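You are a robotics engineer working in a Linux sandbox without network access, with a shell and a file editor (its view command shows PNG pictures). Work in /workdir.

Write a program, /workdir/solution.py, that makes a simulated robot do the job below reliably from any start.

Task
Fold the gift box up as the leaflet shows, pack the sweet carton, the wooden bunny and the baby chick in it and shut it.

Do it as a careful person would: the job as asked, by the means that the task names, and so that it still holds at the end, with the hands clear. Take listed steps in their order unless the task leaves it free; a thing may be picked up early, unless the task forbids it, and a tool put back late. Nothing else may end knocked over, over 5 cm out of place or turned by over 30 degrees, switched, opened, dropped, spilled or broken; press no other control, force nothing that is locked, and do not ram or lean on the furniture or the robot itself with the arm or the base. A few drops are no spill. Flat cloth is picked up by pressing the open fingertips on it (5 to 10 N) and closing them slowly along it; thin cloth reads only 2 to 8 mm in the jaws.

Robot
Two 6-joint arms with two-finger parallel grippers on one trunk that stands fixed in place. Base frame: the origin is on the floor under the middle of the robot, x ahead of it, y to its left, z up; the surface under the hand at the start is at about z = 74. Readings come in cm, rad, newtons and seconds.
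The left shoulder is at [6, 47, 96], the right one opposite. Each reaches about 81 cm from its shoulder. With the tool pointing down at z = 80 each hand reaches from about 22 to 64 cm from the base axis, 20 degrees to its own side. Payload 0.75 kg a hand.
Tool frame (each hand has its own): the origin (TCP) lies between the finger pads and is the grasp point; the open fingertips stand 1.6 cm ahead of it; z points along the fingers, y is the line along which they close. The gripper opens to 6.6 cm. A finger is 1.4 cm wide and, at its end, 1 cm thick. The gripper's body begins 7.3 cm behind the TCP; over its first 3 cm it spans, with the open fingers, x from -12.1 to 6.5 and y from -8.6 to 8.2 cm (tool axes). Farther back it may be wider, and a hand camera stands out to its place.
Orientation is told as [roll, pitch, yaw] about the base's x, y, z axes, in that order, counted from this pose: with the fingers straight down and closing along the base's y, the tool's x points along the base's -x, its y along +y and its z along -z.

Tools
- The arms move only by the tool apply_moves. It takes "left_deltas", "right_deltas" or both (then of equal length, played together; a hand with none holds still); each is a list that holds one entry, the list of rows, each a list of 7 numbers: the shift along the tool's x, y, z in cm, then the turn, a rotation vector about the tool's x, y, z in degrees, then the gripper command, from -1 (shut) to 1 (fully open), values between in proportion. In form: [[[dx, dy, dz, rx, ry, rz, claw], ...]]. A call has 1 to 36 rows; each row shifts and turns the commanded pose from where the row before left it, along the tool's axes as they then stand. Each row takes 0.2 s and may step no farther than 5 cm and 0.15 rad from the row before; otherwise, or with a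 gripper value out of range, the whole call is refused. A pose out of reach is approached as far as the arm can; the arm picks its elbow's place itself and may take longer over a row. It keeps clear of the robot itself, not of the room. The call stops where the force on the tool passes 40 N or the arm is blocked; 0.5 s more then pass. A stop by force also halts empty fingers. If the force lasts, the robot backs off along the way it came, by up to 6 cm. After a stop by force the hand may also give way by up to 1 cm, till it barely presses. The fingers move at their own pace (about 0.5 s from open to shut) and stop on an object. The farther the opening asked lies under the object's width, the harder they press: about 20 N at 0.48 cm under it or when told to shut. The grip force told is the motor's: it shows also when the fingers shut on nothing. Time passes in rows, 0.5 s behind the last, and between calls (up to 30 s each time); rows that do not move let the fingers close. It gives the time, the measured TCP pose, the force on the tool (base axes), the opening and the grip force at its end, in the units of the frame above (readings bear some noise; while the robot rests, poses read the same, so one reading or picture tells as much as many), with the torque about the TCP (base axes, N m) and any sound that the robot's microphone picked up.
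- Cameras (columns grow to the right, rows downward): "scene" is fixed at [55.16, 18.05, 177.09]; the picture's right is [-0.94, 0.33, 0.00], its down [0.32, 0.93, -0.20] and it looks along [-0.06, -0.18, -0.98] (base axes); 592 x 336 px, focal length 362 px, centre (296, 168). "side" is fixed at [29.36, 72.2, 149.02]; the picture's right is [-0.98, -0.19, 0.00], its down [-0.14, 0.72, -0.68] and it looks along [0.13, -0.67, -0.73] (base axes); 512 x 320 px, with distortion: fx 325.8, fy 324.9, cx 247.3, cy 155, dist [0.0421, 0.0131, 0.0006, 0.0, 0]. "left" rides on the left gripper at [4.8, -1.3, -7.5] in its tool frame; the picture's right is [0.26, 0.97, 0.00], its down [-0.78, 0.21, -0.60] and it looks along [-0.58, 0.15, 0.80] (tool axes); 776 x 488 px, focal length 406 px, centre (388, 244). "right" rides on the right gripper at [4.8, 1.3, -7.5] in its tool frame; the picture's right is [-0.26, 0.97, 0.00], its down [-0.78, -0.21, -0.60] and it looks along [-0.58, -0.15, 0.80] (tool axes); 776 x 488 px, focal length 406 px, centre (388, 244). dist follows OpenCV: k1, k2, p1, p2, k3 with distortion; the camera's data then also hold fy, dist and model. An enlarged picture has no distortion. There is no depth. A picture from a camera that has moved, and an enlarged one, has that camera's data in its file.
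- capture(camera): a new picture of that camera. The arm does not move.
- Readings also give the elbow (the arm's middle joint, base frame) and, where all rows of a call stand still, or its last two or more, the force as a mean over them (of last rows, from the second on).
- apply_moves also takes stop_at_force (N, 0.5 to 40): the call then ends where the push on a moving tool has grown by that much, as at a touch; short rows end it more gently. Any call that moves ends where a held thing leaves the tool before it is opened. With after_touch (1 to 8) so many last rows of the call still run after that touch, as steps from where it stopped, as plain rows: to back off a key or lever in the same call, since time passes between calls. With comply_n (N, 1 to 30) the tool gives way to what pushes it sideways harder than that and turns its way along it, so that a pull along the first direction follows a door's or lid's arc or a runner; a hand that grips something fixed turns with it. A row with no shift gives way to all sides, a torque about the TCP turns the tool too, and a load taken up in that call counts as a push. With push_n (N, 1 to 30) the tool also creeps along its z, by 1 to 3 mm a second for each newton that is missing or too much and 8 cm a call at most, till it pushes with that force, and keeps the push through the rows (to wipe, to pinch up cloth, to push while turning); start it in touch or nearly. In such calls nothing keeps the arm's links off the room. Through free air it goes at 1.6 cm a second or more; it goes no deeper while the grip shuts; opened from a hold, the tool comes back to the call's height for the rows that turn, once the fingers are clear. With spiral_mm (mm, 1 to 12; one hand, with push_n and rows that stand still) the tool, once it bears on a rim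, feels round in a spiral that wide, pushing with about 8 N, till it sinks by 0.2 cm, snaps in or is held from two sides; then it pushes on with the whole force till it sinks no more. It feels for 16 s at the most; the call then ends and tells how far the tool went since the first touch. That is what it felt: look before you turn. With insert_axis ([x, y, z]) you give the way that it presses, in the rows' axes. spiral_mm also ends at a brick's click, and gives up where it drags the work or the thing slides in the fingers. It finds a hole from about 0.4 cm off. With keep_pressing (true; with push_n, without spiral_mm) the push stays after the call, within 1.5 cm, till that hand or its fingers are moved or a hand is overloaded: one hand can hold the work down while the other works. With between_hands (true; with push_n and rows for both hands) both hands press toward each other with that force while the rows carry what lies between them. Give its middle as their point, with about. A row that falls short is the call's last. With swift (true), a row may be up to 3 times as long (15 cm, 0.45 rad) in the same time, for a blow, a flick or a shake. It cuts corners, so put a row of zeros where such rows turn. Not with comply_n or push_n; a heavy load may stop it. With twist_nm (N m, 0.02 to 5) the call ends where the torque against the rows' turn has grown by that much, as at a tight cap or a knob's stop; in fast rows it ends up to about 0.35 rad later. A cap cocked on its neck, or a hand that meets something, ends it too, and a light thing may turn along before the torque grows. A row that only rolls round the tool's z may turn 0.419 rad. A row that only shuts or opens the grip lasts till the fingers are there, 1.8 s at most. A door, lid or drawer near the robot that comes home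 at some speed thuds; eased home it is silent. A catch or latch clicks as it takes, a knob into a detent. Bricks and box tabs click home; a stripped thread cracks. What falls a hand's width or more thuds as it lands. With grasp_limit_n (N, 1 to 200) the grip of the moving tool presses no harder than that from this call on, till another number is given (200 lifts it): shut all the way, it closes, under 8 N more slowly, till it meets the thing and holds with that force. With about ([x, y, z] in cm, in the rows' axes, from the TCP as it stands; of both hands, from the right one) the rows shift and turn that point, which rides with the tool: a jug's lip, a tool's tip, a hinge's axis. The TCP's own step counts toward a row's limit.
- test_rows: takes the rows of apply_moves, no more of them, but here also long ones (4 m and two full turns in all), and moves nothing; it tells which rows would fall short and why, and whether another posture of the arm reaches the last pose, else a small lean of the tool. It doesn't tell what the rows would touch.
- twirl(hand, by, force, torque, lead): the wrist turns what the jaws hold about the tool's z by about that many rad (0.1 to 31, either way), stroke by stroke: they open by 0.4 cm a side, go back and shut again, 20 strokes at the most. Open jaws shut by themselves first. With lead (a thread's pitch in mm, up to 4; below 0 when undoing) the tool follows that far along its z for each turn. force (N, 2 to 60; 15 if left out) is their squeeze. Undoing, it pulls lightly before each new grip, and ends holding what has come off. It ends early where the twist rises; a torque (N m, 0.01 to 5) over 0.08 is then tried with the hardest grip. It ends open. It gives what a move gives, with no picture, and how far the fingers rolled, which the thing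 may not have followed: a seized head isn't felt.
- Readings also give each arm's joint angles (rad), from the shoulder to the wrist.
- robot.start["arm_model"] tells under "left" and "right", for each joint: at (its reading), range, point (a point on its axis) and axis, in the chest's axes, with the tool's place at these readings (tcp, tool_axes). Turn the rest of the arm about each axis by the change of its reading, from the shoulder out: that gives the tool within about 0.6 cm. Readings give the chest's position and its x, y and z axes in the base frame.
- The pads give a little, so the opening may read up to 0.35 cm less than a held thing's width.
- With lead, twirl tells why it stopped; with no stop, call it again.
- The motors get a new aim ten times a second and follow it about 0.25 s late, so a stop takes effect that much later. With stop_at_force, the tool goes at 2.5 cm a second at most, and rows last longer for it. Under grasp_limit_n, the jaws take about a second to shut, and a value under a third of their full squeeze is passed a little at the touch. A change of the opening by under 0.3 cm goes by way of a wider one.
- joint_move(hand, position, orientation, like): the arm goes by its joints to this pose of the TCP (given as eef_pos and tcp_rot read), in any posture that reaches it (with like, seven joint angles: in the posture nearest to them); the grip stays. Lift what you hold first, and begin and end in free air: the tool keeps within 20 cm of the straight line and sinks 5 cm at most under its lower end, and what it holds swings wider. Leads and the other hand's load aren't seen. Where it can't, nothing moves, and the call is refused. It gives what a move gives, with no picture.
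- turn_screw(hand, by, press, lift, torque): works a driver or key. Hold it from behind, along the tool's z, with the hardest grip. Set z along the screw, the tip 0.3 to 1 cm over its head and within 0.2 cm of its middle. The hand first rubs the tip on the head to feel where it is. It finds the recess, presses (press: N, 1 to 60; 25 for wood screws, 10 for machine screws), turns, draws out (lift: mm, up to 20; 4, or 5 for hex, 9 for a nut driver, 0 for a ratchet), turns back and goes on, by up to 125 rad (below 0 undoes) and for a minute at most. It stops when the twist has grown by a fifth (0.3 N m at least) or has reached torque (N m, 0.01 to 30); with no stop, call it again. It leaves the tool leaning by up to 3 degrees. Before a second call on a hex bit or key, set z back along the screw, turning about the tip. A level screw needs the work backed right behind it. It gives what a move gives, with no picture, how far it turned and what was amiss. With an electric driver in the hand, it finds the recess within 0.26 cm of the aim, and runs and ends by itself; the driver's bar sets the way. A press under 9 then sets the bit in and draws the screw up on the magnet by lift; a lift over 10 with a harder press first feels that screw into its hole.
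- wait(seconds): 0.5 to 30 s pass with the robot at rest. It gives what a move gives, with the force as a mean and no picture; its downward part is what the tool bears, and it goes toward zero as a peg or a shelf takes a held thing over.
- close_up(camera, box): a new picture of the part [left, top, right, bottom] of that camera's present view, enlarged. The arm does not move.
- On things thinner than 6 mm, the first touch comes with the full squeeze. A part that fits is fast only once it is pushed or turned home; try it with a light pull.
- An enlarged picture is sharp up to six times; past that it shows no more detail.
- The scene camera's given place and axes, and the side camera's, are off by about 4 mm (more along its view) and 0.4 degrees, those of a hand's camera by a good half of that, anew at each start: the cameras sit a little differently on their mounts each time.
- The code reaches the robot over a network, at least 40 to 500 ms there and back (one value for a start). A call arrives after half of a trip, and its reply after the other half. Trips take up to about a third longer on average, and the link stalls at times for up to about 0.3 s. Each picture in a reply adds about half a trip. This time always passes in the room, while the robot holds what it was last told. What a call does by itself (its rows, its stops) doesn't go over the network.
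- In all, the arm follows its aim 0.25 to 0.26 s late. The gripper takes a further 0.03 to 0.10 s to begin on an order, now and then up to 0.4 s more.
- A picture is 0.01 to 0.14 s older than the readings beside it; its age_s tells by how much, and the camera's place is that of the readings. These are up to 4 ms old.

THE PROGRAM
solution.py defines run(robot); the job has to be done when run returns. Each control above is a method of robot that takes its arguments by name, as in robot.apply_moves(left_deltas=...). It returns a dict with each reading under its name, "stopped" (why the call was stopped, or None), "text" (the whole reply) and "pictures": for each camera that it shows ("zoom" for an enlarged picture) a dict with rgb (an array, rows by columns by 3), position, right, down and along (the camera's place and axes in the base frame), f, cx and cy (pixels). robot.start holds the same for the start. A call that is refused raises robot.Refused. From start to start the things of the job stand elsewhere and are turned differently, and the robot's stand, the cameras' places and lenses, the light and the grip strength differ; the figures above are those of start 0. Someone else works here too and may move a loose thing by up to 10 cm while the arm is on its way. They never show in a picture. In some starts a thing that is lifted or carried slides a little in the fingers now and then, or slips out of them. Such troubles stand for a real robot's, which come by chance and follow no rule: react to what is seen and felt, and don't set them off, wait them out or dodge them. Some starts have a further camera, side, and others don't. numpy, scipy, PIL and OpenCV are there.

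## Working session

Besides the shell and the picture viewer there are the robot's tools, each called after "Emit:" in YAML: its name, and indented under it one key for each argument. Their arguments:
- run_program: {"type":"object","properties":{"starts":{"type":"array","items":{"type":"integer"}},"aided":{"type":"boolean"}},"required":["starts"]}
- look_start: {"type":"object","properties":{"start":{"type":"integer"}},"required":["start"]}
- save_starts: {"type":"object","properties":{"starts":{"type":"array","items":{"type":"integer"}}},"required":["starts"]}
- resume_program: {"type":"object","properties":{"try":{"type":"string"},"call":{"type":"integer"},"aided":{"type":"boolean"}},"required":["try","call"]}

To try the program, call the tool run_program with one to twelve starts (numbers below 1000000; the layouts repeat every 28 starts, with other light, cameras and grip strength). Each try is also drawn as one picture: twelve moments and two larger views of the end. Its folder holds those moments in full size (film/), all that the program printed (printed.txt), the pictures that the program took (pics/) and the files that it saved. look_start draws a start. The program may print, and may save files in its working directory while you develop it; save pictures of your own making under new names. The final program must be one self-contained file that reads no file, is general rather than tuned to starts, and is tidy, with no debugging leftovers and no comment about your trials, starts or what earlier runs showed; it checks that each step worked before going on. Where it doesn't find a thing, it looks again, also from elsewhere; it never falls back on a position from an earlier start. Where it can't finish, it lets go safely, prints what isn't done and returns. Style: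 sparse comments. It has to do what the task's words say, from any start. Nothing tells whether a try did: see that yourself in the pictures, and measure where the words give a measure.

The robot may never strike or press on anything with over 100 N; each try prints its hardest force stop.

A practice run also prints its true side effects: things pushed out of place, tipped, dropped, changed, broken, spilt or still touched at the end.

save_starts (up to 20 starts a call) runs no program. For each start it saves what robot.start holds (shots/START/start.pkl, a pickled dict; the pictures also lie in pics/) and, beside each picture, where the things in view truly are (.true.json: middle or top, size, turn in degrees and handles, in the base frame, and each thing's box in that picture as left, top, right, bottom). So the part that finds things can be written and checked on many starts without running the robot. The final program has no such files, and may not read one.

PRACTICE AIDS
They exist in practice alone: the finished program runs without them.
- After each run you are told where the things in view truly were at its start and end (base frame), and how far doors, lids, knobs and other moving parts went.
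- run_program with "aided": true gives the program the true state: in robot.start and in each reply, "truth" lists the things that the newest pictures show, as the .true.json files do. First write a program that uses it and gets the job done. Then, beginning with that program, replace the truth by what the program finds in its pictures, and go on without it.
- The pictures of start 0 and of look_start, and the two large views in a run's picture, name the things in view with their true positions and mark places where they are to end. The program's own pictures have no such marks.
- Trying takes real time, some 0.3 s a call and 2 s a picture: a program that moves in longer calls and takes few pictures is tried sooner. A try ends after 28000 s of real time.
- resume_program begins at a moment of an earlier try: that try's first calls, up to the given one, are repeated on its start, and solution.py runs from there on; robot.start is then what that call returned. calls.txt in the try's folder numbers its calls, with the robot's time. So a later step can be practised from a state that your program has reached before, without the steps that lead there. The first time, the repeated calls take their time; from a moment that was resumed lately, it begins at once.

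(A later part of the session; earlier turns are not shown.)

```bash
cd /workdir && cat dev.py solution.py ed.py lg lib0.py; cat fake.py; ls runs | tail -20; ls old
```

```text
import pickle, time, copy, traceback, os
os.environ['OMP_NUM_THREADS']=os.environ['OPENBLAS_NUM_THREADS']='1'
from m_job import *
cv2.setNumThreads(1)
np.set_printoptions(precision=1,suppress=True,linewidth=200)
class Spy:
    def __init__(s,robot,n=0):
        s.r=robot;s.start=robot.start;s.Refused=robot.Refused;s.n=n;s.truth={};s.fresh=set();s.t=0;s.last={}
        s.take(robot.start)
    def take(s,r):
        s.t=r.get('time_s',s.t)
        for t in r.get('truth') or []: s.truth[t['name']]=t;s.fresh.add(t['name'])
    def __getattr__(s,k):
        if k.startswith('__'): raise AttributeError(k)
        def f(**a):
            s.n+=1
            r=getattr(s.r,k)(**a); s.take(r)
            return r
        return f
def log(*a,f='log.txt',**k):
    with open(f,'a') as o: print(*a,file=o,**k)
def vlog(*a,**k): log(*a,f='verbose.txt',**k)
def both(*a,**k): log(*a,**k);vlog(*a,**k)
def tkey(n): return 'gift box '+{'front':'front wall','back':'back wall','tuck':'tuck flap'}.get(n,n.replace('outer','outer wall').replace('inner','inner wall').replace('top','wall top').replace('wing','lid wing'))
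def abbr(n): return ''.join(w[0] for w in n.split()).upper()+('' if ' ' in n else n[1])
def to_cal(M,p):
    a,b,(dy,)=M.frame;return turn(Z,dy)@(np.array(p,float)-[*a,0])+[*b,0]
def true_box(M):
    T=M.robot.truth;b=T['gift box']
    return Box([*to_cal(M,b['centre'])[:2],b['yaw']+90+M.frame[2][0]]+[T[tkey(n)]['now'] if tkey(n) in T else M.box[n] for n in NAMES[1:]])
def short(M,state=None,key='a'):
    T=M.robot.truth;last=M.robot.last.setdefault(key,{});out=[]
    if state is None:
        if 'gift box' not in T: return ''
        state=true_box(M).state;b=T['gift box'];ex=[b['centre'][2],b['tilt']]
    else: ex=[74.1,0]
    for n,v in zip(NAMES[1:],state[3:]):
        if abs(v-last.get(n,0))>1.5: last[n]=v;out.append(abbr(n)+f'{v:.0f}')
    v=np.r_[state[:3],ex]
    if np.abs((v-last.get('box',0))/[.25,.25,1.5,.25,1.5]).max()>1: last['box']=v;out.append('box(%.1f %.1f %.0f'%tuple(v[:3])+(' z%.1f t%.0f)'%tuple(v[3:]) if v[3]>74.25 or v[4]>1 else ')'))
    for k in('sweet carton','wooden bunny','baby chick'):
        if k in T:
            t=T[k];v=np.r_[to_cal(M,t['centre']),t['yaw'],t['tilt']]
            if k in last and np.abs((v-last[k])/[.3,.3,.3,5,5]).max()>1:
                out.append(k.split()[1]+'(%.1f %.1f %.1f %.0f t%.0f)'%(*Box(state).local(v[:3]),v[3]-state[2],v[4]));last[k]=v
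            last.setdefault(k,v)
    return ' '.join(out)
def pack_view(v): return dict(png=cv2.imencode('.png',v.rgb)[1],f=v.f,cx=v.centre[0],cy=v.centre[1],pose=(v.p,v.R))
def unpack_view(d): return View(dict(d,rgb=cv2.imdecode(d['png'],1)),d['pose'])
class Dev(Job):
    aided=False
    frame=((0,0),(0,0),(0,))
    def ckpt(s):
        rb,rp=s.robot,s.reply;s.robot=s.reply=None;lens=s.lens;s.lens=copy.copy(lens)
        s.lens.__dict__={k:v for k,v in lens.__dict__.items() if k in('f','centre','size','p','R')}
        pickle.dump((s,rb.n,rb.truth),open(f'ck_{rb.n}.pkl','wb'));s.robot,s.reply=rb,rp
    def move(s,h,*p,**a):
        try: super().move(h,*p,**a)
        finally:
            arm=s.arms[h];heard=' '.join(l for l in s.reply.get('text','').split('\n') if 'heard' in l)[:80]
            vlog('  ',s.robot.n,h[0],'%.1f %.1f %.2f'%tuple(s.box.local(arm.pose[0])+[0,0,.1]),'e %.1f %.1f %.1f'%tuple(s.box.R[0].T@(arm.pose[0]-arm.goal[0])),'f %.0f %.0f %.0f'%tuple(arm.force),'g%.1f'%arm.gap,short(s,key='v'),heard)
    def call(s,name,**a):
        r=super().call(name,**a)
        if 'out of reach' in r.get('text',''): both(' [SHORT',s.robot.n,[l[:300] for l in r['text'].split('\n') if 'out of reach' in l],']',end='')
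        if r.get('stopped'): both(' [STOP',s.robot.n,r['stopped'][:70]+']',end='')
        return r
    def travel(s,h,*p,**a):
        super().travel(h,*p,**a)
        if s.box and (t:=short(s,key='v')): vlog('  ',s.robot.n,h[0],'travel',t)
    def choose(s,work,hold=None,**k):
        r=super().choose(work,hold,**k);vlog('   chose',work.h,'%.1f'%r[0],r[1],r[2]);log(' %s%s%.1f'%(work.h[0],'+'*bool(hold),r[0]),end='');return r
    def next_step(s):
        s.ckpt();n=s.robot.n;todo=super().next_step()
        if todo: both('\n%d %ds cpu%d'%(n,s.robot.t,time.process_time()),todo[0]+':',end='');vlog()
        return todo
    def perform(s,*a):
        try: return super().perform(*a)
        except Failed as e: both(' FAILED',e,end='');raise
    def record(s,views,prior,folds,kind):
        R=s.robot
        if s.aided:
            for y,h in((12,'left'),(-12,'right')):
                if kind=='look' and any(tkey(n) not in R.fresh for n in NAMES[1:] if (h in n or ' ' not in n) and not('ear' in n and s.box.over(h)>150)): s.around(s.box.point([0,y,3]),6)
        rec=dict(kind=kind,prior=prior,folds=folds,state=true_box(s).state if s.aided else None,fresh=set(R.fresh),truth=copy.deepcopy(R.truth),held=s.held and s.held[:2],
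            arms={h:(*a.pose,a.grip,a.q+a.offset) for h,a in s.arms.items()},views=[pack_view(v) for v in views],tries=dict(s.tries))
        pickle.dump(rec,open(f'look_{R.n:04d}.pkl','wb'))
    def aim(s,h,gift):
        d=super().aim(h,gift);log(' aim',d,end='');return d
class Aided(Dev):
    aided=True
    def look(s,folds={}):
        s.robot.fresh=set();prior=s.box.state;views=s.views();s.record(views,prior,folds,'look')
        s.box=true_box(s);both(' ->',short(s),end='');vlog()
    def confirm(s):
        s.robot.fresh=set();views=s.views()[:1];s.record(views,s.box.state,{},'confirm')
        if np.abs((true_box(s).state-s.box.state)[:3]/[.7,.7,4]).max()>1: raise Failed('the box has moved')
    def calibrate(s):
        super().calibrate();t=true_box(s)
        s.frame=(t.state[:2],s.box.state[:2],(s.box.state[2]-t.state[2],))
        log('cal',s.box.state[:3],t.state[:3],[np.degrees(a.offset) for a in s.arms.values()],{k:(g.foot,round(g.heading)) for k,g in s.gifts.items()},end='')
def go(robot,cls,resume=None,then=None):
    if resume:
        M,n,T=pickle.load(open('/workdir/runs/'+resume,'rb'));M.__class__=cls;M.robot=Spy(robot,n);M.reply=robot.start;M.robot.truth={**T,**M.robot.truth}
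    else: M=cls(Spy(robot))
    try:
        if not resume: M.calibrate()
        if then: then(M)
        else: M.work()
        both('\nDONE')
    except Exception as e:
        both('\nEND',e if isinstance(e,Failed) else traceback.format_exc()[-1200:])
    M.ckpt();both(M.robot.n,'%ds cpu%d'%(M.robot.t,time.process_time()))
import sys;sys.path.insert(0,'/workdir')
from dev import *
def run(robot): go(robot,Aided)
def sub(f,a,b,n=1):
    s=open('/workdir/'+f).read();assert s.count(a)>=1,(f,a);assert n==0 or s.count(a)==n,(f,a,s.count(a));open('/workdir/'+f,'w').write(s.replace(a,b))
#!/bin/bash
d=$(ls -d /workdir/runs/* | tail -1); n=$(basename $d | cut -c1-3)
for r in /workdir/runs/${n}_*; do echo $r; cat $r/log.txt | cut -c1-${1:-220}; done; date +%T
import numpy as np, json
from scipy.spatial.transform import Rotation as Rot
R0=np.diag([-1.,1,-1])
def rot_of(rpy): return Rot.from_euler('xyz',rpy).as_matrix()@R0
import cv2, pickle, glob
def load(run,name):
    c=json.load(open(f'{run}/pics/{name}.json')); c={k:(np.array(v) if isinstance(v,list) else v) for k,v in c.items()}
    c['rgb']=cv2.imread(f'{run}/pics/{name}.png')[:,:,::-1].copy(); return c
def proj(c,P):
    d=np.asarray(P,float)-c['position']; z=d@c['along']
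    x=d@c['right']/z; y=d@c['down']/z
    if 'dist' in c:
        k=c['dist']; r2=x*x+y*y; s=1+k[0]*r2+k[1]*r2**2+k[4]*r2**3
        x,y=x*s+2*k[2]*x*y+k[3]*(r2+2*x*x),y*s+k[2]*(r2+2*y*y)+2*k[3]*x*y
    return np.stack([c['cx']+c['f']*x,c['cy']+c.get('fy',c['f'])*y],-1)
def rect(c,o,yaw,xr,yr,ppc,z=74.2):
    xs=np.arange(xr[1],xr[0],-1/ppc); ys=np.arange(yr[1],yr[0],-1/ppc)
    X,Y=np.meshgrid(xs,ys,indexing='ij'); cs,sn=np.cos(yaw),np.sin(yaw)
    P=np.stack([o[0]+cs*X-sn*Y,o[1]+sn*X+cs*Y,X*0+z],-1)
    uv=(proj(c,P)-.5).astype(np.float32)
    return cv2.remap(c['rgb'],uv[...,0],uv[...,1],cv2.INTER_CUBIC)
def truth(s):
    T={}
    for f in glob.glob(f'shots/{s}/pics/*.true.json'):
        for t in json.load(open(f))['things']: T[t['name']]=t
    return T
def save(n,im): cv2.imwrite('v/'+n+'.png',im[:,:,::-1])
def tile(a,n):
    a=list(a)
    while len(a)%n: a.append(a[0]*0)
    return np.vstack([np.hstack(a[i:i+n]) for i in range(0,len(a),n)])
"""offline dry run: ideal robot and ideal folding. fake.py START..."""
import sys,os;sys.path.insert(0,'/workdir')
from dev import *
import dev,off
from lib0 import truth
dev.vlog=lambda *a,**k:None
class Fake(Job):
    T=0
    def call(s,name,**a):
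        for k,v in a.items():
            if k.endswith('_deltas'):
                r=np.array(v[0]);assert len(r)<37 and np.linalg.norm(r[:,:3],axis=1).max()<5 and np.radians(np.linalg.norm(r[:,3:6],axis=1).max())<.15,r
        s.T+=a.get('seconds',.7)+.2*max([len(v[0]) for k,v in a.items() if k.endswith('_deltas')]+[0])
        return {'stopped':None,'text':''}
    def play(s,plans,**a):
        super().play(plans,**a)
        for h in plans: s.arms[h].q=s.arms[h].q_goal.copy();s.arms[h].gap=3.3 if s.gift else .5
    gift=False
    def confirm(s): pass
    def aim(s,h,g): return np.zeros(3)
    def look(s,folds={}): s.box=s.box.folded(folds)
    def find_gifts(s): s.note({})
    def choose(s,work,hold=None,**k):
        r=super().choose(work,hold,**k);s.o+=' %s%.1f'%(work.h[0],r[0]);s.low=max(r[0],s.low)
        if r[0]<0 and r[0]>-2 and WHY: s.o+='['+off.explain(s,work.h,work.plan(*r[1]),hold and hold.plan(*r[2]))+']'
        return r
    def next_step(s):
        if s.o and (s.low<LOW or 'FAIL' in s.o or 'move' in s.o and 0): print('  ',s.o,s.box.state[:3] if 'move' in s.o else '',flush=True)
        t=super().next_step();s.o=t and t[0];s.low=-99;s.gift=t and 'pack' in t[0];return t
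    def perform(s,*a):
        try: return super().perform(*a)
        except Failed as e: s.o+=' FAIL '+str(e);raise
WHY=True;LOW=0
for n in map(int,sys.argv[1:]):
    M=off.setup(n,True,Fake);M.room=M.things;M.o='';T=truth(n);t0=time.process_time()
    for name,(k,d) in {'carton':('sweet carton',0),'bunny':('wooden bunny',90),'chick':('baby chick',90)}.items():
        g=find_gift(M.lens,name,M.level)
        if g is None and k in T: g=Gift(name,[*T[k]['centre'][:2],74.4],T[k]['yaw']+d)
        if g: M.gifts[name]=g
    for a in M.arms.values(): a.sent=a.fk(a.q)
    print(n,M.box.state[:3]);M.note({})
    try: M.work();print('   done',end='')
    except Failed as e: print('   END',e,end='')
    print(' sim %d cpu %d'%(M.T,time.process_time()-t0),flush=True)
063_start10
063_start15
063_start2
063_start21
063_start22
064_start0
064_start10
064_start2
064_start21
064_start22
064_start5
065_start21
066_start0
066_start15
066_start18
066_start19
066_start2
066_start21
066_start22
066_start5
cal1.py
cal2.py
cal3.py
cal4.py
col.py
dev.py
fake.py
fr.py
fr2.py
fr3.py
geo.py
m_box.py
m_cal.py
m_core.py
m_motion.py
m_plan.py
m_room.py
m_task.py
m_vision.py
old_task1.py
s1.py
s2.py
sol_a.py
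sol_b.py
sol_side.py
srch.py
t1.py
trk.py
tune.py
why.py
```

```bash
cd /workdir && cat runs/066_start22/log.txt | cut -c1-200; awk '/lift the right side/{f=1} f' runs/066_start22/verbose.txt | cut -c1-150 | head -70
```

```text
cal [38.3 10.8  7.2] [38.1 10.8  7. ] [array([ 0.1, -0. ,  0. , -0.5, -0.6, -0.4]), array([ 0.2,  0. ,  0.3, -0.4, -1.5, -2.8])] {'carton': (array([ 43.3, -22.3,  74.4]), 165), 'bunny': (array([ 40.2,
41 90s cpu25 lift the back wall: l+1.0 -> box(38.3 10.8 7) l1.0 -> Ba12 box(38.5 10.8 5)
67 143s cpu26 raise the back wall: l0.2 -> Ba42 box(38.6 10.8 2)
77 174s cpu27 raise the back wall: l+0.9 ->  l0.9 -> Ba79
97 225s cpu29 move the box for the front wall: l2.7 -> box(43.4 11.2 0)
109 263s cpu30 lift the front wall: l+0.7 ->  l1.3 -> Fr4 Ba76 box(44.4 11.0 -5)
133 306s cpu31 lift the front wall: l1.6 -> Fr53 box(45.4 10.7 -8)
147 340s cpu32 fold the back: l+0.9 ->  l0.9 -> Fr44 Ba88 Li15 box(45.1 10.9 -8)
168 394s cpu33 fold the front: l0.9 -> Fr68 Ba85 box(47.7 9.9 -15)
180 434s cpu35 fold the back: l1.0 -> Fr48 Ba95 Tu14 LBE-12 RBE-12
190 466s cpu36 fold the front: l1.0 -> Fr89 LFE-9 RFE-9 box(49.0 9.3 -19)
202 510s cpu38 move the box for the right side: l1.6 -> Li14 box(41.7 10.1 -5)
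214 552s cpu39 fold the left back ear: l+-0.2 -> Ba93 box(41.9 10.4 -4) l-0.1 -> Ba87 Li15 LBE87
232 599s cpu45 fold the left front ear: l0.7 -> LFE88
242 632s cpu46 fold the right back ear: r+0.2 ->  r0.2 -> Ba85 RBE88
263 685s cpu52 fold the right front ear: r0.8 -> RFE87
275 727s cpu54 lift the right side: r2.3 -> RI31
288 753s cpu54 raise the right side: r1.3 -> RO44 RI42 carton(2.8 -35.7 1.4 -11 t0)
298 778s cpu55 roll the right side in: r0.9 -> Ba81 RO52 RT23 RI81
315 819s cpu56 roll the right side in: r0.9 -> Li12 RT27
330 854s cpu58 roll the right side in: r0.9 -> 
345 888s cpu59 roll the right side in: r0.9 -> Li14
360 923s cpu60 roll the right side in: r0.9 -> 
375 958s cpu61 roll the right side in:
END could not roll the right side in
375 958s cpu61
275 727s cpu54 lift the right side:
   chose right 2.3 [0. 0.] []
   278 r 0.6 -23.8 0.00 e -0.1 -0.1 -0.2 f 0 0 9 g0.0  
   279 r 0.7 -22.3 0.00 e 0.0 0.1 0.0 f -2 -6 2 g0.0  
   280 r 0.7 -22.3 0.00 e 0.0 0.0 0.0 f -2 -6 2 g0.0  
   281 r 1.2 -18.7 4.78 e 0.5 -0.3 0.1 f -3 -6 7 g0.0 RT6 RI57 
   283 r 0.8 -24.5 2.47 e 0.1 0.0 -0.1 f 3 2 -2 g0.0 RT0 RI31 
 -> RI31

288 753s cpu54 raise the right side:
   chose right 1.3 [ 0.  0. 28.] []
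   290 r travel carton(2.8 -35.8 1.4 -11 t0)
   292 r 0.3 -6.8 7.51 e 0.3 0.0 0.3 f -1 -5 3 g0.0 RFE89 RO84 RT11 RI74 
   293 r 0.1 -15.6 6.52 e 0.1 -0.0 -0.1 f 4 4 -1 g0.0 RFE87 RO40 RT1 RI42 
   294 r travel RO44
 -> RO44 RI42 carton(2.8 -35.7 1.4 -11 t0)

298 778s cpu55 roll the right side in:
   chose right 0.9 [ 0.6 19.9 31.7] []
   301 r 0.9 -9.8 7.31 e 0.3 -0.2 0.2 f -2 -5 1 g3.0 RFE90 RBE90 RO90 RT5 RI55 
   302 r 1.0 -8.7 6.42 e 0.4 0.0 0.4 f -2 -6 2 g3.0 RT12 RI86 
   303 r 1.0 -8.4 5.49 e 0.4 -0.1 0.4 f -3 -7 4 g2.6 RO84 RT11 RI112 
   304 r 1.6 -8.3 5.45 e 1.0 0.1 1.3 f -3 -10 8 g2.2 Ba84 RO86 RI118 
   305 r 1.8 -8.5 5.36 e 1.2 0.2 1.7 f -3 -11 9 g1.6 Li17 RO90 RT9 RI136 box(42.1 10.7 -3) 
   307 r 1.5 -8.5 5.38 e 0.9 0.3 1.5 f 3 4 2 g0.8 RT25 
   308 r 1.4 -8.7 5.54 e 0.8 0.1 1.2 f 3 2 1 g0.6 RT38 RI131 
   309 r 1.4 -8.7 3.66 e 0.8 0.1 1.0 f 0 -5 12 g0.8 Li7 RT51 RI127 
   310 r -1.8 -8.8 7.45 e -0.0 0.1 0.0 f 2 5 -1 g2.5 Ba81 Li14 RFE88 RBE88 RO61 RT22 RI83 box(41.9 10.5 -5) 
   311 r travel RO52 RI81
 -> Ba81 RO52 RT23 RI81

315 819s cpu56 roll the right side in:
   chose right 0.9 [ 0.6 19.9 31.6] []
   318 r 0.7 -8.2 5.67 e 0.1 -0.1 0.1 f -2 -5 2 g2.3 RFE90 RBE90 RO90 RT26 RI88 
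   319 r 0.6 -8.3 5.31 e 0.1 0.0 0.2 f -2 -6 2 g2.3 RO87 RT28 RI101 
   320 r 0.8 -8.4 4.73 e 0.3 -0.0 0.6 f -3 -6 3 g2.3 Li11 RO89 RT30 RI112 
   321 r 1.1 -8.7 4.24 e 0.5 -0.0 0.6 f -4 -8 3 g1.6 Li9 RO90 RT39 RI127 
   323 r 0.9 -8.8 4.14 e 0.3 0.0 0.2 f 4 7 -0 g0.6 RT52 
   324 r 0.6 -8.8 2.76 e 0.1 0.0 0.1 f 1 1 7 g0.7 Li6 RT53 
   325 r -1.9 -8.9 7.52 e -0.1 -0.1 0.1 f 3 6 -2 g2.4 Li12 RFE87 RBE88 RO54 RT27 RI81 
   326 r travel RO52
 -> Li12 RT27

330 854s cpu58 roll the right side in:
   chose right 0.9 [ 0.6 19.9 31.6] []
   333 r 0.8 -8.2 5.60 e 0.2 -0.1 0.3 f -2 -5 2 g2.3 RFE90 RBE90 RO90 RT29 RI86 
   334 r 0.6 -8.3 5.30 e 0.1 0.0 0.2 f -2 -6 2 g2.3 RO87 RT32 RI98 
   335 r 0.8 -8.3 4.67 e 0.2 0.1 0.5 f -4 -8 2 g2.3 Li10 RO88 RI109 
   336 r 0.9 -8.6 4.26 e 0.4 0.1 0.6 f -3 -8 2 g1.5 RO90 RT40 RI123 
   338 r 0.8 -8.8 4.19 e 0.2 -0.0 0.3 f 2 4 -1 g0.5 RT51 RI127 
   339 r 0.7 -8.8 2.81 e 0.1 0.0 0.1 f -0 0 8 g0.6 Li7 
   340 r -1.9 -8.8 7.50 e -0.1 -0.0 0.1 f 3 6 -2 g2.5 Li13 RFE87 RBE88 RO53 RT28 RI82 
   341 r travel RO52
 -> 

345 888s cpu59 roll the right side in:
   chose right 0.9 [ 0.6 19.9 31.6] []
   348 r 0.9 -8.3 5.47 e 0.3 -0.2 0.2 f -4 -8 4 g2.0 RFE90 RBE90 RO90 RT31 RI92 
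   349 r 0.8 -8.3 5.26 e 0.2 0.0 0.2 f -2 -5 1 g2.3 RO87 RI98 
   350 r 0.8 -8.3 4.67 e 0.2 0.1 0.5 f -4 -7 2 g2.3 RT33 RI107 
   351 r 0.9 -8.6 4.23 e 0.4 0.1 0.6 f -3 -7 4 g1.5 Li11 RO90 RT40 RI123 
   353 r 0.8 -8.8 4.20 e 0.3 0.0 0.3 f 5 7 1 g0.6 RT49 RI128 
   354 r 0.7 -8.8 2.69 e 0.1 0.0 -0.0 f 0 -0 8 g0.7 Li9 RT51 
   355 r -1.9 -8.8 7.61 e -0.1 0.0 0.2 f 4 5 -1 g2.5 Li14 RFE87 RBE88 RO52 RT28 RI81 
 -> Li14

360 923s cpu60 roll the right side in:
   chose right 0.9 [ 0.6 19.9 31.6] []
   363 r 0.8 -8.1 5.55 e 0.2 -0.0 0.2 f -3 -4 3 g2.3 RFE90 RBE90 RO90 RT30 RI87 
   364 r 0.7 -8.3 5.31 e 0.1 0.1 0.2 f -2 -6 2 g2.3 RO87 RI98 
```

```bash
cd /workdir && ls runs/058_start5 | head -30; cat runs/058_start5/log.txt | cut -c1-170 | head -70; grep -n "def raise_side" -A75 old/m_task.py | head -130
```

```text
calls.pkl
calls.txt
ck_323.pkl
film.png
log.txt
look_0286.pkl
look_0311.pkl
look_0323.pkl
moves.pkl
printed.txt
solution.py

286 start Fr90 Ba84 Li4 LFE87 LBE82 LO40 LT37 LI10 RBE90 RO90 RT88 RI91 box(42.0 8.8 74.1 -8 t0)     chose left [ 0.4 16.3 25.6] room 0.8 score -0.4

288 stop 0.5 9.7 6.92 e 0.1 0.2 -0.0 f -2 3 2 LFE90 LBE90 LO90 LT51 LI12     g 2.98
290 110 0.7 8.9 6.13 e 0.3 0.1 0.2 f -2 3 4 LT85 LI17     g 2.98
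292 135 0.7 8.2 5.41 e 0.2 -0.2 0.4 f -1 4 4 LT92 LI29     g 2.63
294 155 0.5 8.0 4.39 e 0.1 -0.4 0.2 f -2 2 3 LT94 LI49     g 2.2
296 170 0.5 8.4 3.76 e 0.0 -0.4 0.1 f -2 2 2 LT89 LI74     g 1.5
299 pinch 0.4 8.6 3.80 e -0.0 -0.2 -0.1 f 3 -4 -5 LT77 LI95     g 0.93
301 pinch 0.3 8.8 3.92 e -0.1 -0.0 -0.4 f 3 -3 -8 LT71 LI109     g 0.59
303 slide 0.3 8.8 2.50 e -0.1 0.0 -0.2 f 2 -2 6 LT90 LI91  heard: click, click   g 0.73
305 off -1.6 8.8 7.50 e -0.1 -0.0 -0.2 f 2 -3 -2      g 2.51
311 look      chose left [  0. -33.   4.   0.] room 1.6 score 0.0

314 press -0.1 9.0 6.57 e -0.1 0.2 -0.2 f 4 -2 23   
315 off -0.1 9.0 9.71 e -0.0 0.2 -0.0 f 0 0 -2   
323 end   
280:    def raise_side(self, h):
281-        """Gets under a side wall's lifted end and pushes the wall up against the ears."""
282-        inward, over = self.along(h, 0, -1, 0), self.over(h)
283-        wall = tuple(f"{h} {part}" for part in ("outer", "top", "inner", "front ear", "back ear"))
284-        boxes = [self.rolled(h, *a) for a in ((10, over + 28), (24, max(over + 28, 54)), (44, 63), (66, 68), (89, 80), (62, 62), (40, 36))]
285-
286-        def entry(x, tilt, late):
287-            R = self.on_side(h, self.box, 28, 0, 0, x, tilt)[1]
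288-            edges = [self.rolled(h, 0, over + a).point([x, SIDE[h] * 21.4, 0], f"{h} inner") for a in (0, 10, 22)]
289-            under = R[:, 2] * min(edges[0][2] - TABLE - 0.65, 1.6) / -R[2, 2] - R[:, 1] * np.sign(R[:, 1] @ inward) + 0.3 * inward
290-            return [way(edges[0] + under - 1.8 * inward, R, -1)] + [way(edge + under, speed=4) for edge in edges]
291-
292-        def course(x, tilt, late):
293-            return [way(*self.on_side(h, box, lean, 0, reach, x, np.interp(box[f"{h} outer"], (0, 90), (tilt, late))), speed=6)
294-                    for box, lean, reach in zip(boxes, (28, 26, 22, 20, 20, 20, 22), (3.6, 3, 2.8, 2.6, 2.6, 2.6, 2.6))]
295-
296-        def plan(*option):
297-            return [(entry(*option)[0], self.box, wall)] + [(point, box, wall) for point, box in zip(course(*option), boxes)]
298-        option = self.prepare(h, Options(plan, [(0, 0, 28)], (0.4, 5, 4)), self.on_front(OTHER[h], 91), 8)
299-        self.travel(h, *entry(*option)[0][:3])
300-        self.move(h, *entry(*option), *course(*option)[:5], *[way()] * 15); self.picture(h); self.st('up', h)
301-        self.move(h, *course(*option)[5:]); self.st('off', h)
302-
303-    def roll_side(self, h):
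304-        """Rolls a raised side wall over the ears and draws its tabs into their slots between the fingers."""
305-        arm, outer, over = self.arms[h], self.box[f"{h} outer"], self.over(h)
306-        wall = tuple(f"{h} {part}" for part in ("outer", "top", "inner", "front ear", "back ear"))
307-        # the outer wall's and the rolled-over part's angles, the tool's lean and opening, and the finger's place on the inner wall
308-        course = [(outer, over, 16, 3, 1.2), (outer + 4, over + 16, 16, 3, 1.2), (75, over + 18, 14, 3, 1.2), (91, over + 20, 12, 3, 1.3)]
309-        course += [c for c in [(90, 110, 8, 2.8, 1.6), (90, 135, 4, 2.4, 2.0), (90, 155, 2, 2, 2.4)] if c[1] > over + 25] + [(90, 170, 0, 1.5, 2.6), (90, 180, 0, 0.7, 2.5)]
310-        if over > 75:
311-            course[:4] = [(a, over + b, 20, 2.3, 1.8) for a, b in ((outer, 0), (outer + 4, 4), (80, 6), (91, 10))]
312-        boxes = [self.box] + [self.rolled(h, *c[:2]).folded({"lid": -5}) for c in course[1:]]
313-
314-        def path(x, tilt, late):
315-            poses = [self.on_side(h, box, *c[2:], x, np.interp(c[0], (50, 90), (tilt, late))) for box, c in zip(boxes, course)]
316-            return [(poses[0][0] - 2 * self.box.vector(Z, f"{h} inner"), *poses[0][1:])] + poses
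317-        work = Options(lambda *o: [(way(*pose), box, wall) for pose, box in zip(path(*o), [self.box] + boxes)], [(0.8, 20, 31)], (0.3, 6, 2))
318-        poses = path(*self.prepare(h, work, self.on_front(OTHER[h], 91), 8))
319-        def see(tag): self.st(tag, h); self.picture(h); self.st(''); log(' g', arm.gap, end='')
320-        self.travel(h, *poses[0])
321-        self.move(h, *[way(*pose, speed=5) for pose in poses[1:5]]); see('stop')
322-        for pose, c in zip(poses[5:-1], course[4:]):
323-            self.move(h, way(*pose, speed=2), way(), way()); see(str(c[1]))
324-        p, R, _ = poses[-1]
325-        self.call("wait", seconds=3)
326-        for lift in (0.3, 0.7, 1.2):
327-            self.move(h, way(p + lift * Z, R, -1, speed=1), *[way()] * 5, grasp_limit_n=10); see('pinch')
328-            if arm.gap < 0.8:
329-                break
330-        self.move(h, way(), way(), way(p - 0.9 * Z, push=-6 * Z, speed=2), way(push=-6 * Z), grasp_limit_n=3); see('slide')
331-        self.move(h, way(grip=grip_of(2.5), push=-3 * Z), way(), way(p - 4.5 * R[:, 2], speed=8), grasp_limit_n=200); see('off')
332-
333-    def click_side(self, h):
334-        """Presses a rolled wall down till its tabs click."""
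335-        def pose(x, *stance):
336-            R = self.stance(h, *stance)
337-            return self.at(h, x, 8.85, HIGH + 0.3) + Z * bear(R, Z), R
338-        option = self.prepare(h, Options(lambda *o: [(way(*pose(*o), -1), self.box, (f"{h} outer", f"{h} top", f"{h} inner"))], [(0, -14, 4, 180), (0, -33, 4, 0)], (0.3, 6, 2, 8)))
339-        p, R = pose(*option)
340-        self.travel(h, p + 1.5 * Z, R, -1)
341-        self.move(h, way(p, speed=3), way(push=-6 * Z), way(push=-14 * Z), *[way(push=-23 * Z)] * 3); self.st('press', h)
342-        self.move(h, way(), way(p + 3 * Z, speed=8)); self.st('off', h)
343-
344-    def pack(self, name):
345-        h, (foot, heading, beyond), (x, y, lean) = "right", self.items[name], PLACES[name]
346-        arm, width = self.arms[h], SIZES[name][1]
347-        wide, narrow = grip_of(width + 2), grip_of(width + 0.6)
348-        shove = self.box.vector(-0.7 * Y) * (name == "bunny")
349-
350-        def poses(ahead, out, flip, pick_ahead, pick_out):
351-            turned = turn(Z, heading + flip - self.box.state[2])
352-            R, S = turned @ self.stance(h, ahead + pick_ahead, out - lean + pick_out, 180), self.stance(h, ahead, out, 180)
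353-            height = 0.25 + bear(R, Z, width)
354-            place = self.box.point([x, y, 0.1 + max(height, 0.15 + bear(S, Z, width))]) - turned.T @ beyond
355-            return (foot + height * Z, R), (place, S)
```

```bash
cd /workdir && for s in 2 5 19 18; do echo == $s; grep -v "roll the" runs/066_start$s/log.txt | tail -n +2 | cut -c1-150; done
```

```text
== 2
41 94s cpu27 lift the back wall: l+0.5 -> box(27.7 2.5 -25) l0.5 -> box(27.7 2.5 -27)
67 152s cpu30 lift the back wall: l0.4 -> Ba2
83 188s cpu31 lift the back wall: l0.4 -> Ba14 box(27.6 2.5 -31)
98 223s cpu32 raise the back wall: l-0.7 l+-0.6 r+0.2 ->  r0.6 -> Ba46 box(28.2 2.7 -27)
119 280s cpu40 raise the back wall: l+-3.7 r+1.0 ->  r1.0 -> Ba79
139 336s cpu48 move the box for the front wall: l2.2 -> box(42.1 6.9 -12)
151 377s cpu49 lift the front wall: l+0.9 ->  l1.0 -> Fr4 Ba75 box(43.2 6.5 -16)
176 420s cpu50 lift the front wall: l0.8 -> Fr55 box(44.1 6.1 -19)
191 455s cpu51 fold the back: l+0.9 ->  l0.9 -> Fr43 Ba88 Li17
212 513s cpu53 fold the front: l0.8 -> Fr84 box(44.4 6.2 -20)
224 553s cpu55 move the box for the right side: l2.7 -> box(42.2 7.1 -4)
236 590s cpu56 fold the left back ear: l+0.2 -> Fr91 Ba85 Li15 l0.5 -> Ba79 LBE87
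254 639s cpu62 fold the left front ear: l0.9 -> LFE88
266 677s cpu62 fold the right back ear: r+0.6 ->  r0.6 -> Ba76 RBE88
287 729s cpu65 fold the right front ear: r1.0 -> RFE88
297 766s cpu66 square the back wall: r0.8 -> Ba88
309 800s cpu66 lift the right side: r2.1 -> RI28
322 828s cpu67 raise the right side: r1.2 -> Fr89 Li13 RO45 RI43 box(42.5 7.2 -5)
408 1028s cpu74
== 5
41 84s cpu25 lift the back wall: l+0.9 -> box(35.1 7.9 3) l0.9 -> box(35.2 7.9 1)
67 133s cpu26 lift the back wall: l0.9 -> Ba12 box(35.4 7.9 -2)
83 164s cpu26 raise the back wall: l0.1 l+0.1 r+-0.5 ->  l-0.1 -> Ba43 box(35.6 7.8 -5)
104 214s cpu32 raise the back wall: l+1.0 ->  l1.0 -> Ba79
124 261s cpu33 move the box for the front wall: l2.7 -> box(42.1 8.3 -4)
136 296s cpu34 lift the front wall: l+0.9 ->  l0.9 -> Fr6 Ba75 box(43.1 8.0 -8)
159 333s cpu35 lift the front wall: l0.8 -> Fr57 box(43.6 7.8 -9)
174 365s cpu36 fold the back: l+0.9 ->  l1.2 -> Fr45 Ba88 Li16
195 415s cpu37 fold the front: l0.9 -> Fr81 box(44.3 7.7 -11)
207 452s cpu40 move the box for the right side: l2.7 -> Li14 box(42.3 8.3 -4)
219 488s cpu40 fold the left back ear: l+0.3 -> Fr90 Ba84 l0.6 -> Ba78 LBE86
237 535s cpu47 fold the left front ear: l0.9 -> LFE88
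249 570s cpu48 fold the right back ear: r+0.8 ->  r0.8 -> Ba74 RBE89
270 613s cpu50 fold the right front ear: r1.2 -> RFE88
280 648s cpu51 square the back wall: r0.4 -> Ba88
292 681s cpu52 lift the right side: r2.1 -> RI24 box(42.6 8.5 -5)
305 705s cpu53 raise the right side: r1.2 -> Li12 RO44 RI42
402 900s cpu59
== 19
41 88s cpu26 lift the back wall: l+1.5 -> box(33.5 10.6 23) l1.9 -> Ba4 box(33.7 10.6 21)
67 141s cpu27 lift the back wall: l1.9 -> Ba15 box(33.9 10.5 19)
81 171s cpu27 raise the back wall: l0.9 -> Ba42 box(34.2 10.4 15)
91 199s cpu28 raise the back wall: l+0.9 ->  l0.9 -> Ba79
111 247s cpu29 move the box for the front wall: l2.7 -> box(41.9 13.3 4)
123 285s cpu29 lift the front wall: l+0.5 ->  l0.8 -> Fr3 Ba76 box(42.9 13.2 -1)
147 328s cpu32 lift the front wall: l1.2 -> box(43.1 13.1 -3)
161 361s cpu33 move the box for the front wall: l2.1 -> box(42.1 13.4 -12)
174 402s cpu33 lift the front wall: l+0.8 ->  l1.1 -> Fr52 box(43.4 12.8 -18)
198 443s cpu35 fold the back: l+0.9 ->  l1.0 -> Fr42 Ba86 Li16
219 499s cpu36 fold the front: l0.9 -> Fr84 box(43.8 12.7 -19)
231 541s cpu40 move the box for the right side: l2.7 -> Li14 box(36.4 13.2 -4)
243 578s cpu40 fold the left back ear: l+0.4 -> Fr90 Ba83 l0.5 -> Ba77 LBE86
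262 629s cpu47 fold the left front ear: l0.8 -> LFE85
272 660s cpu48 fold the right back ear: r+0.9 ->  r0.9 -> RBE89
293 708s cpu50 fold the right front ear: r0.9 -> RFE88 box(36.7 13.1 -5)
305 747s cpu51 square the back wall: r0.5 -> Ba88
317 781s cpu52 lift the right side: r2.2 -> RI32 box(36.9 13.5 -4)
331 808s cpu53 raise the right side: r1.3 -> Ba86 RO45 RI43
417 1008s cpu60
== 18
41 83s cpu27 lift the back wall: l+0.9 -> box(25.3 8.6 -27) l0.9 -> box(24.8 9.1 -33)
65 133s cpu28 lift the back wall: l0.8 -> Ba13 box(24.5 9.6 -39)
80 164s cpu29 raise the back wall: l-0.8 l+-2.2 r+0.9 ->  r1.0 -> Ba46 box(25.4 9.6 -31)
101 213s cpu36 raise the back wall: l+-9.2 r+1.1 ->  r1.1 -> Ba72 Li10 RW-6
121 264s cpu42 move the box for the front wall: l2.5 -> box(42.0 10.1 -11)
133 303s cpu42 lift the front wall: l+1.0 ->  l1.0 -> Fr7 Ba69 box(43.0 9.7 -14)
156 338s cpu43 lift the front wall: l1.0 -> 
171 371s cpu44 lift the front wall: l1.0 -> Fr57 box(44.1 9.2 -18)
186 403s cpu45 fold the back: l+0.7 ->  l0.7 -> Fr45 Ba81 Li14 Tu9 LBE-12 RBE-12
207 456s cpu47 fold the back: l1.1 -> 
217 488s cpu47 fold the front: l0.8 -> Fr84
229 527s cpu49 move the box for the right side: l2.6 -> Ba85 Li11 Tu7 box(42.2 10.1 -4)
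241 561s cpu50 fold the left back ear: l+0.8 -> Fr90 Ba83 box(42.6 10.2 -4) l0.8 -> Ba78 LBE87
259 604s cpu53 fold the left front ear: l0.8 -> LFE86
269 634s cpu54 fold the right back ear: r+0.1 ->  r-0.1 -> RBE92
290 682s cpu59 fold the right front ear: r0.9 -> RFE86
300 717s cpu59 square the back wall: r0.5 -> Ba89 RFE84 RBE90 box(42.9 10.1 -4)
312 750s cpu61 lift the right side: r2.3 -> RI29
326 775s cpu61 raise the right side: r1.2 -> RFE86 RO46 RT2 RI44
413 960s cpu68
```

```bash
cd /workdir && awk '/lift the front wall/{f=1} /move the box for the right/{f=0} f' runs/066_start22/verbose.txt | cut -c1-130 | grep -v '^$'
```

```text
109 263s cpu30 lift the front wall:
   chose left 0.7 [ 3.4 12.5  1. ] [  1.7   4.  -20.9  34.  185.6]
   114 r 1.6 -4.0 0.53 e -0.1 -0.0 -0.4 f 1 2 14 g0.0  
 -> 
   chose left 1.3 [ 3.4 12.5  1. ] []
   122 l -13.4 2.8 0.17 e 0.2 0.0 -0.1 f -0 0 3 g0.0  
   123 l -12.1 3.1 0.16 e 0.2 0.3 -0.0 f -8 4 3 g0.0  
   124 l -12.1 3.1 0.16 e -0.0 0.3 -0.0 f -7 6 7 g0.0  
   125 l -8.3 3.3 3.43 e 1.0 0.6 0.3 f 1 -0 -2 g0.0 Fr4 Ba76 box(44.4 11.0 -5) 
   126 l -4.8 2.9 4.53 e -0.0 0.1 -0.0 f -3 2 1 g0.0  
   128 l -9.6 3.6 6.88 e -0.1 0.2 -0.1 f 2 -3 -3 g0.0  
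 -> Fr4 Ba76 box(44.4 11.0 -5)
133 306s cpu31 lift the front wall:
   chose left 1.6 [ 3.5 11.  -1. ] []
   136 l -13.7 3.0 0.15 e -0.1 0.2 -0.1 f -2 2 8 g0.0  
   137 l -12.1 3.2 0.15 e 0.3 0.4 -0.0 f -5 2 5 g0.0  
   138 l -12.1 3.2 0.15 e -0.0 0.4 -0.0 f -8 5 4 g0.0  
   139 l -9.6 3.2 2.93 e -0.7 0.4 -0.2 f -10 6 4 g0.0 Fr35 box(45.4 10.7 -8) 
   140 l -4.7 2.6 4.60 e -0.3 -0.2 0.1 f -5 2 3 g0.0 Fr94 
   142 l -9.6 3.6 7.00 e -0.1 0.1 0.0 f 3 -3 -2 g0.0 Fr53 
 -> Fr53 box(45.4 10.7 -8)
147 340s cpu32 fold the back:
   148 r 0.2 -3.5 2.29 e 0.1 0.0 0.1 f 4 4 -2 g0.0  
   chose left 0.9 [-6.4 40.1  0.  10.4 25.   0. ] [ 0.  18.9  0.  35.6 90. ]
   154 r 0.1 -19.0 0.46 e 0.1 -0.1 -0.2 f 3 0 11 g6.6  
 -> 
   chose left 0.9 [-6.4 40.1  0.  10.4 25.   0. ] []
   161 l -11.5 5.1 5.22 e 0.2 0.1 0.2 f 2 0 2 g0.0 Fr46 Li31 RBE-6 box(45.1 10.9 -8) 
   163 l 8.6 11.0 17.58 e -0.0 -0.0 0.1 f 6 -3 -1 g0.0 Fr44 Ba88 Li15 RBE-1 
 -> Fr44 Ba88 Li15 box(45.1 10.9 -8)
168 394s cpu33 fold the front:
   chose left 0.9 [-39.3   9.   89.2] []
   172 l -1.4 2.0 3.28 e 0.1 -0.2 0.3 f -4 1 4 g0.0 Fr116 Ba85 box(47.7 9.9 -15) 
   174 l -8.3 2.4 4.06 e -0.1 0.2 -0.0 f 1 -1 0 g0.0 Fr68 
 -> Fr68 Ba85 box(47.7 9.9 -15)
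180 434s cpu35 fold the back:
   chose left 1.0 [-16.4  43.1   1.5  -4.3  23.1  -2.7] []
   183 l -11.8 5.2 3.52 e 0.5 0.2 0.6 f 0 2 13 g0.0 Fr37 Li32 Tu26 RBE-7 
   185 l 7.3 11.1 17.96 e 0.0 0.1 0.2 f 6 -2 -0 g0.0 Fr30 Ba95 Li16 Tu14 LBE-12 RBE-12 
   186 l travel Fr48
 -> Fr48 Ba95 Tu14 LBE-12 RBE-12
190 466s cpu36 fold the front:
   chose left 1.0 [-38.3   1.9 180. ] []
   194 l -0.1 1.9 2.70 e 0.6 -0.3 1.2 f -6 4 13 g0.0 Fr146 LFE-6 RFE-6 box(49.0 9.3 -19) 
   196 l -7.9 2.2 4.16 e 0.1 0.0 -0.1 f 2 -2 -1 g0.0 Fr89 LFE-9 RFE-9 
 -> Fr89 LFE-9 RFE-9 box(49.0 9.3 -19)
```

```bash
cd /workdir && for s in 15 19 18; do echo == $s; awk '/lift the front wall/{f=1} /fold the back/{f=0} f' runs/066_start$s/verbose.txt | cut -c1-110 | grep -v '^$' | grep -v -- '^ ->' | head -48; done
```

```text
== 15
131 332s cpu30 lift the front wall:
   chose left 0.7 [3.3 5.8 1. ] [  1.9   3.9 -18.4  37.1 177.5]
   136 r 1.7 -4.0 0.57 e -0.1 -0.1 -0.4 f 2 3 15 g0.0  
   chose left 1.1 [3.3 5.8 1. ] []
   144 l -13.7 2.7 0.19 e -0.1 0.1 0.1 f -0 1 13 g0.0  
   145 l -13.6 2.7 0.21 e -1.3 0.1 0.0 f -18 12 18 g0.0  
   146 l -12.8 2.6 0.36 e 0.4 -0.1 0.2 f 2 -2 -2 g0.0  
   147 l -9.7 2.8 3.55 e 0.7 0.2 0.4 f 0 0 -2 g0.0  
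   148 l -5.8 2.6 4.64 e 0.1 0.0 0.0 f -2 3 1 g0.0  
   150 l -9.6 3.3 6.91 e -0.1 0.0 -0.1 f 2 -2 -2 g0.0  
155 379s cpu31 lift the front wall:
   chose left 0.8 [ 4.4  7.1 -1. ] []
   159 l -13.8 3.8 0.23 e -0.2 0.1 0.1 f 0 2 10 g0.0  
   160 l -13.7 3.8 0.23 e -1.4 0.1 -0.0 f -18 10 16 g0.0  
   161 l -12.6 3.8 0.39 e 0.6 0.1 0.2 f 1 -2 -2 g0.0  
   162 l -9.5 3.8 3.63 e 0.5 0.1 0.4 f -1 1 -3 g0.0  
   163 l -5.6 3.7 4.74 e 0.0 0.0 0.1 f -3 2 1 g0.0  
   165 l -9.5 4.4 6.95 e 0.0 0.0 -0.1 f 2 -2 -2 g0.0  
170 417s cpu32 lift the front wall:
   chose left 0.8 [ 4.3  7.5 -1. ] []
   174 l -13.9 3.8 0.20 e -0.3 0.2 0.0 f -0 2 12 g0.0  
   175 l -13.9 3.8 0.21 e -1.6 0.2 0.0 f -20 13 21 g0.0  
   176 l -12.8 3.6 0.38 e 0.5 -0.0 0.2 f 2 -2 -3 g0.0  
   177 l -8.9 3.8 3.69 e 0.9 0.2 0.5 f 1 -0 -2 g0.0  
   178 l -5.3 3.7 4.71 e 0.0 0.1 0.1 f -3 1 0 g0.0  
   180 l -9.5 4.4 6.96 e -0.0 0.1 -0.0 f 2 -2 -1 g0.0  
185 455s cpu33 lift the front wall:
   chose left 0.8 [ 4.3  7.5 -1. ] []
   189 l -13.7 3.7 0.20 e -0.0 0.0 0.0 f 2 1 11 g0.0  
   190 l -12.7 3.7 0.28 e -0.4 0.0 0.1 f -2 1 1 g0.0  
   191 l -12.1 3.9 0.29 e 0.2 0.3 0.1 f -5 3 4 g0.0  
   192 l -8.2 3.7 3.70 e 0.7 0.1 0.5 f 0 1 -2 g0.0 Ba76 box(40.4 14.7 -21) 
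   193 l -4.4 3.7 4.70 e -0.0 0.1 0.1 f -3 1 0 g0.0  
   195 l -9.6 4.5 7.11 e -0.1 0.2 0.1 f 2 -2 -2 g0.0  
200 492s cpu34 lift the front wall:
   chose left 1.0 [ 3.5  8.3 -1. ] []
   204 l -13.4 2.8 0.23 e 0.2 0.0 0.1 f -1 2 5 g0.0  
   205 l -12.2 3.0 0.32 e 0.1 0.2 0.1 f -6 3 3 g0.0  
   206 l -12.2 3.0 0.31 e 0.0 0.2 0.1 f -7 4 5 g0.0  
   207 l -8.1 2.9 3.66 e 0.6 0.1 0.4 f 0 -0 -3 g0.0 box(41.3 14.2 -25) 
   208 l -4.3 3.0 4.72 e -0.0 0.2 0.1 f -2 0 1 g0.0  
   210 l -9.6 3.6 6.94 e -0.1 0.1 -0.1 f 2 -1 -2 g0.0  
215 530s cpu35 lift the front wall:
END could not lift the front wall
215 530s cpu35
== 19
123 285s cpu29 lift the front wall:
   chose left 0.5 [ 3.6 12.5  1. ] [  1.4   4.4 -19.2  36.3 185.9]
   128 r 1.3 -4.5 0.61 e -0.1 -0.0 -0.4 f 1 0 17 g0.0  
   chose left 0.8 [ 3.6 12.4  1. ] []
   136 l -13.4 2.8 0.19 e 0.2 -0.1 -0.0 f -2 0 4 g0.0  
   137 l -12.1 3.1 0.18 e 0.2 0.2 -0.0 f -6 2 4 g0.0  
   138 l -12.1 3.1 0.17 e -0.0 0.2 -0.0 f -7 3 5 g0.0  
   139 l -8.2 3.2 3.36 e 1.1 0.3 0.2 f 1 1 -2 g0.0 Fr3 Ba76 box(42.9 13.2 -1) 
   140 l -4.7 2.9 4.63 e 0.1 0.0 0.0 f -2 2 1 g0.0  
   142 l -9.5 3.7 6.91 e 0.0 0.1 -0.1 f 2 -3 -1 g0.0  
147 328s cpu32 lift the front wall:
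   chose left 1.2 [ 3.5 11.  -1. ] []
   150 l -13.6 3.0 0.17 e -0.0 0.1 -0.0 f 1 0 11 g0.0  
   151 l -13.4 3.0 0.18 e -1.1 0.2 0.0 f -13 6 14 g0.0  
   152 l -12.3 3.2 0.20 e 0.7 0.4 0.0 f 4 -2 -2 g0.0  
   153 l -9.1 3.2 3.43 e 0.8 0.3 0.3 f 0 -1 -3 g0.0 box(43.1 13.1 -3) 
   154 l -5.4 2.8 4.72 e 0.0 -0.0 0.2 f -3 2 1 g0.0  
   156 l -9.5 3.6 6.98 e 0.0 0.1 -0.0 f 2 -3 -2 g0.0  
161 361s cpu33 move the box for the front wall:
   162 r 0.7 -4.2 2.15 e -0.1 -0.0 -0.0 f 4 5 -4 g0.0  
   chose left 2.1 [55.  5.] []
   168 l 9.4 4.7 17.03 e -0.1 -0.3 -0.1 f -0 1 2 g0.1  
   169 l 8.5 3.3 20.14 e -0.0 0.0 0.1 f -6 2 -0 g0.1 Ba68 Li-1 Tu-2 box(42.2 13.5 -12 z76.0 t11) 
   170 l 10.6 10.8 21.44 e 0.1 0.1 0.5 f -7 2 -0 g6.6 Ba78 box(42.1 13.4 -12) 
174 402s cpu33 lift the front wall:
   chose left 0.8 [3.4 9.9 1. ] [  1.4   4.3 -16.8  37.8 188.3]
   179 r 1.0 -4.3 0.59 e -0.4 -0.0 -0.4 f -1 -2 17 g0.0  
   chose left 1.1 [3.4 9.9 1. ] []
   187 l -13.6 2.7 0.17 e -0.0 0.0 -0.0 f -2 3 5 g0.0  
   188 l -12.1 2.9 0.15 e 0.2 0.2 -0.0 f -6 3 3 g0.0  
   189 l -12.1 2.9 0.15 e 0.0 0.2 -0.0 f -7 5 5 g0.0  
   190 l -9.2 3.4 2.87 e -0.5 0.7 -0.3 f -10 8 1 g0.0 Fr34 Ba76 box(43.4 12.8 -18) 
   191 l -4.6 2.4 4.55 e -0.3 -0.2 -0.0 f -5 2 2 g0.0 Fr90 
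   193 l -9.5 3.4 6.96 e -0.0 0.1 -0.0 f 3 -2 -2 g0.0 Fr52 
== 18
133 303s cpu42 lift the front wall:
   chose left 1.0 [ 3.5 11.   1. ] [  2.    2.9 -19.6  32.2 182. ]
   138 r 2.0 -2.9 0.78 e 0.0 0.0 -0.1 f -2 -0 22 g0.0  
   chose left 1.0 [ 3.5 11.   1. ] []
   145 l -13.4 2.7 0.21 e 0.2 -0.1 0.0 f -0 -1 2 g0.0  
   146 l -12.1 3.3 0.06 e 0.3 0.5 -0.2 f -5 4 1 g0.0  
   147 l -12.1 3.3 0.08 e 0.0 0.5 -0.1 f -6 4 2 g0.0  
   148 l -8.4 3.1 3.68 e 0.8 0.3 0.5 f 0 -0 -2 g0.0 Fr7 Ba69 box(43.0 9.7 -14) 
   149 l -4.9 2.8 4.73 e -0.1 -0.0 0.1 f -3 2 1 g0.0  
   151 l -9.7 3.6 6.99 e -0.2 0.1 -0.0 f 2 -3 -2 g0.0  
156 338s cpu43 lift the front wall:
   chose left 1.0 [ 3.7 12.5 -1. ] []
   160 l -13.6 3.2 0.08 e 0.0 0.2 -0.1 f -3 5 7 g0.0  
   161 l -13.5 3.1 0.07 e -1.2 0.1 -0.0 f -16 13 17 g0.0  
   162 l -12.7 3.1 0.08 e 0.4 0.1 0.0 f 2 -2 -2 g0.0  
   163 l -9.3 3.3 3.37 e 0.7 0.3 0.3 f 0 1 -2 g0.0  
   164 l -5.6 3.0 4.41 e -0.1 -0.0 -0.1 f -2 3 2 g0.0  
   166 l -9.6 3.8 6.84 e -0.1 0.1 -0.2 f 3 -3 -2 g0.0  
171 371s cpu44 lift the front wall:
   chose left 1.0 [ 3.7 12.5 -1. ] []
   175 l -13.5 3.1 0.09 e 0.1 0.1 -0.1 f -1 1 4 g0.0  
   176 l -12.1 3.3 0.09 e 0.2 0.3 0.0 f -5 3 1 g0.0 box(43.3 9.6 -15) 
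   177 l -12.1 3.3 0.06 e 0.0 0.3 -0.0 f -9 5 5 g0.0  
   178 l -8.9 3.1 3.07 e -0.2 0.1 -0.0 f -5 4 1 g0.0 Fr48 box(44.1 9.2 -18) 
   179 l -4.3 2.9 4.43 e -0.1 -0.1 -0.1 f -5 3 2 g0.0 Fr100 
   181 l -9.6 3.8 6.86 e -0.1 0.1 -0.1 f 2 -2 -1 g0.0 Fr57 
```

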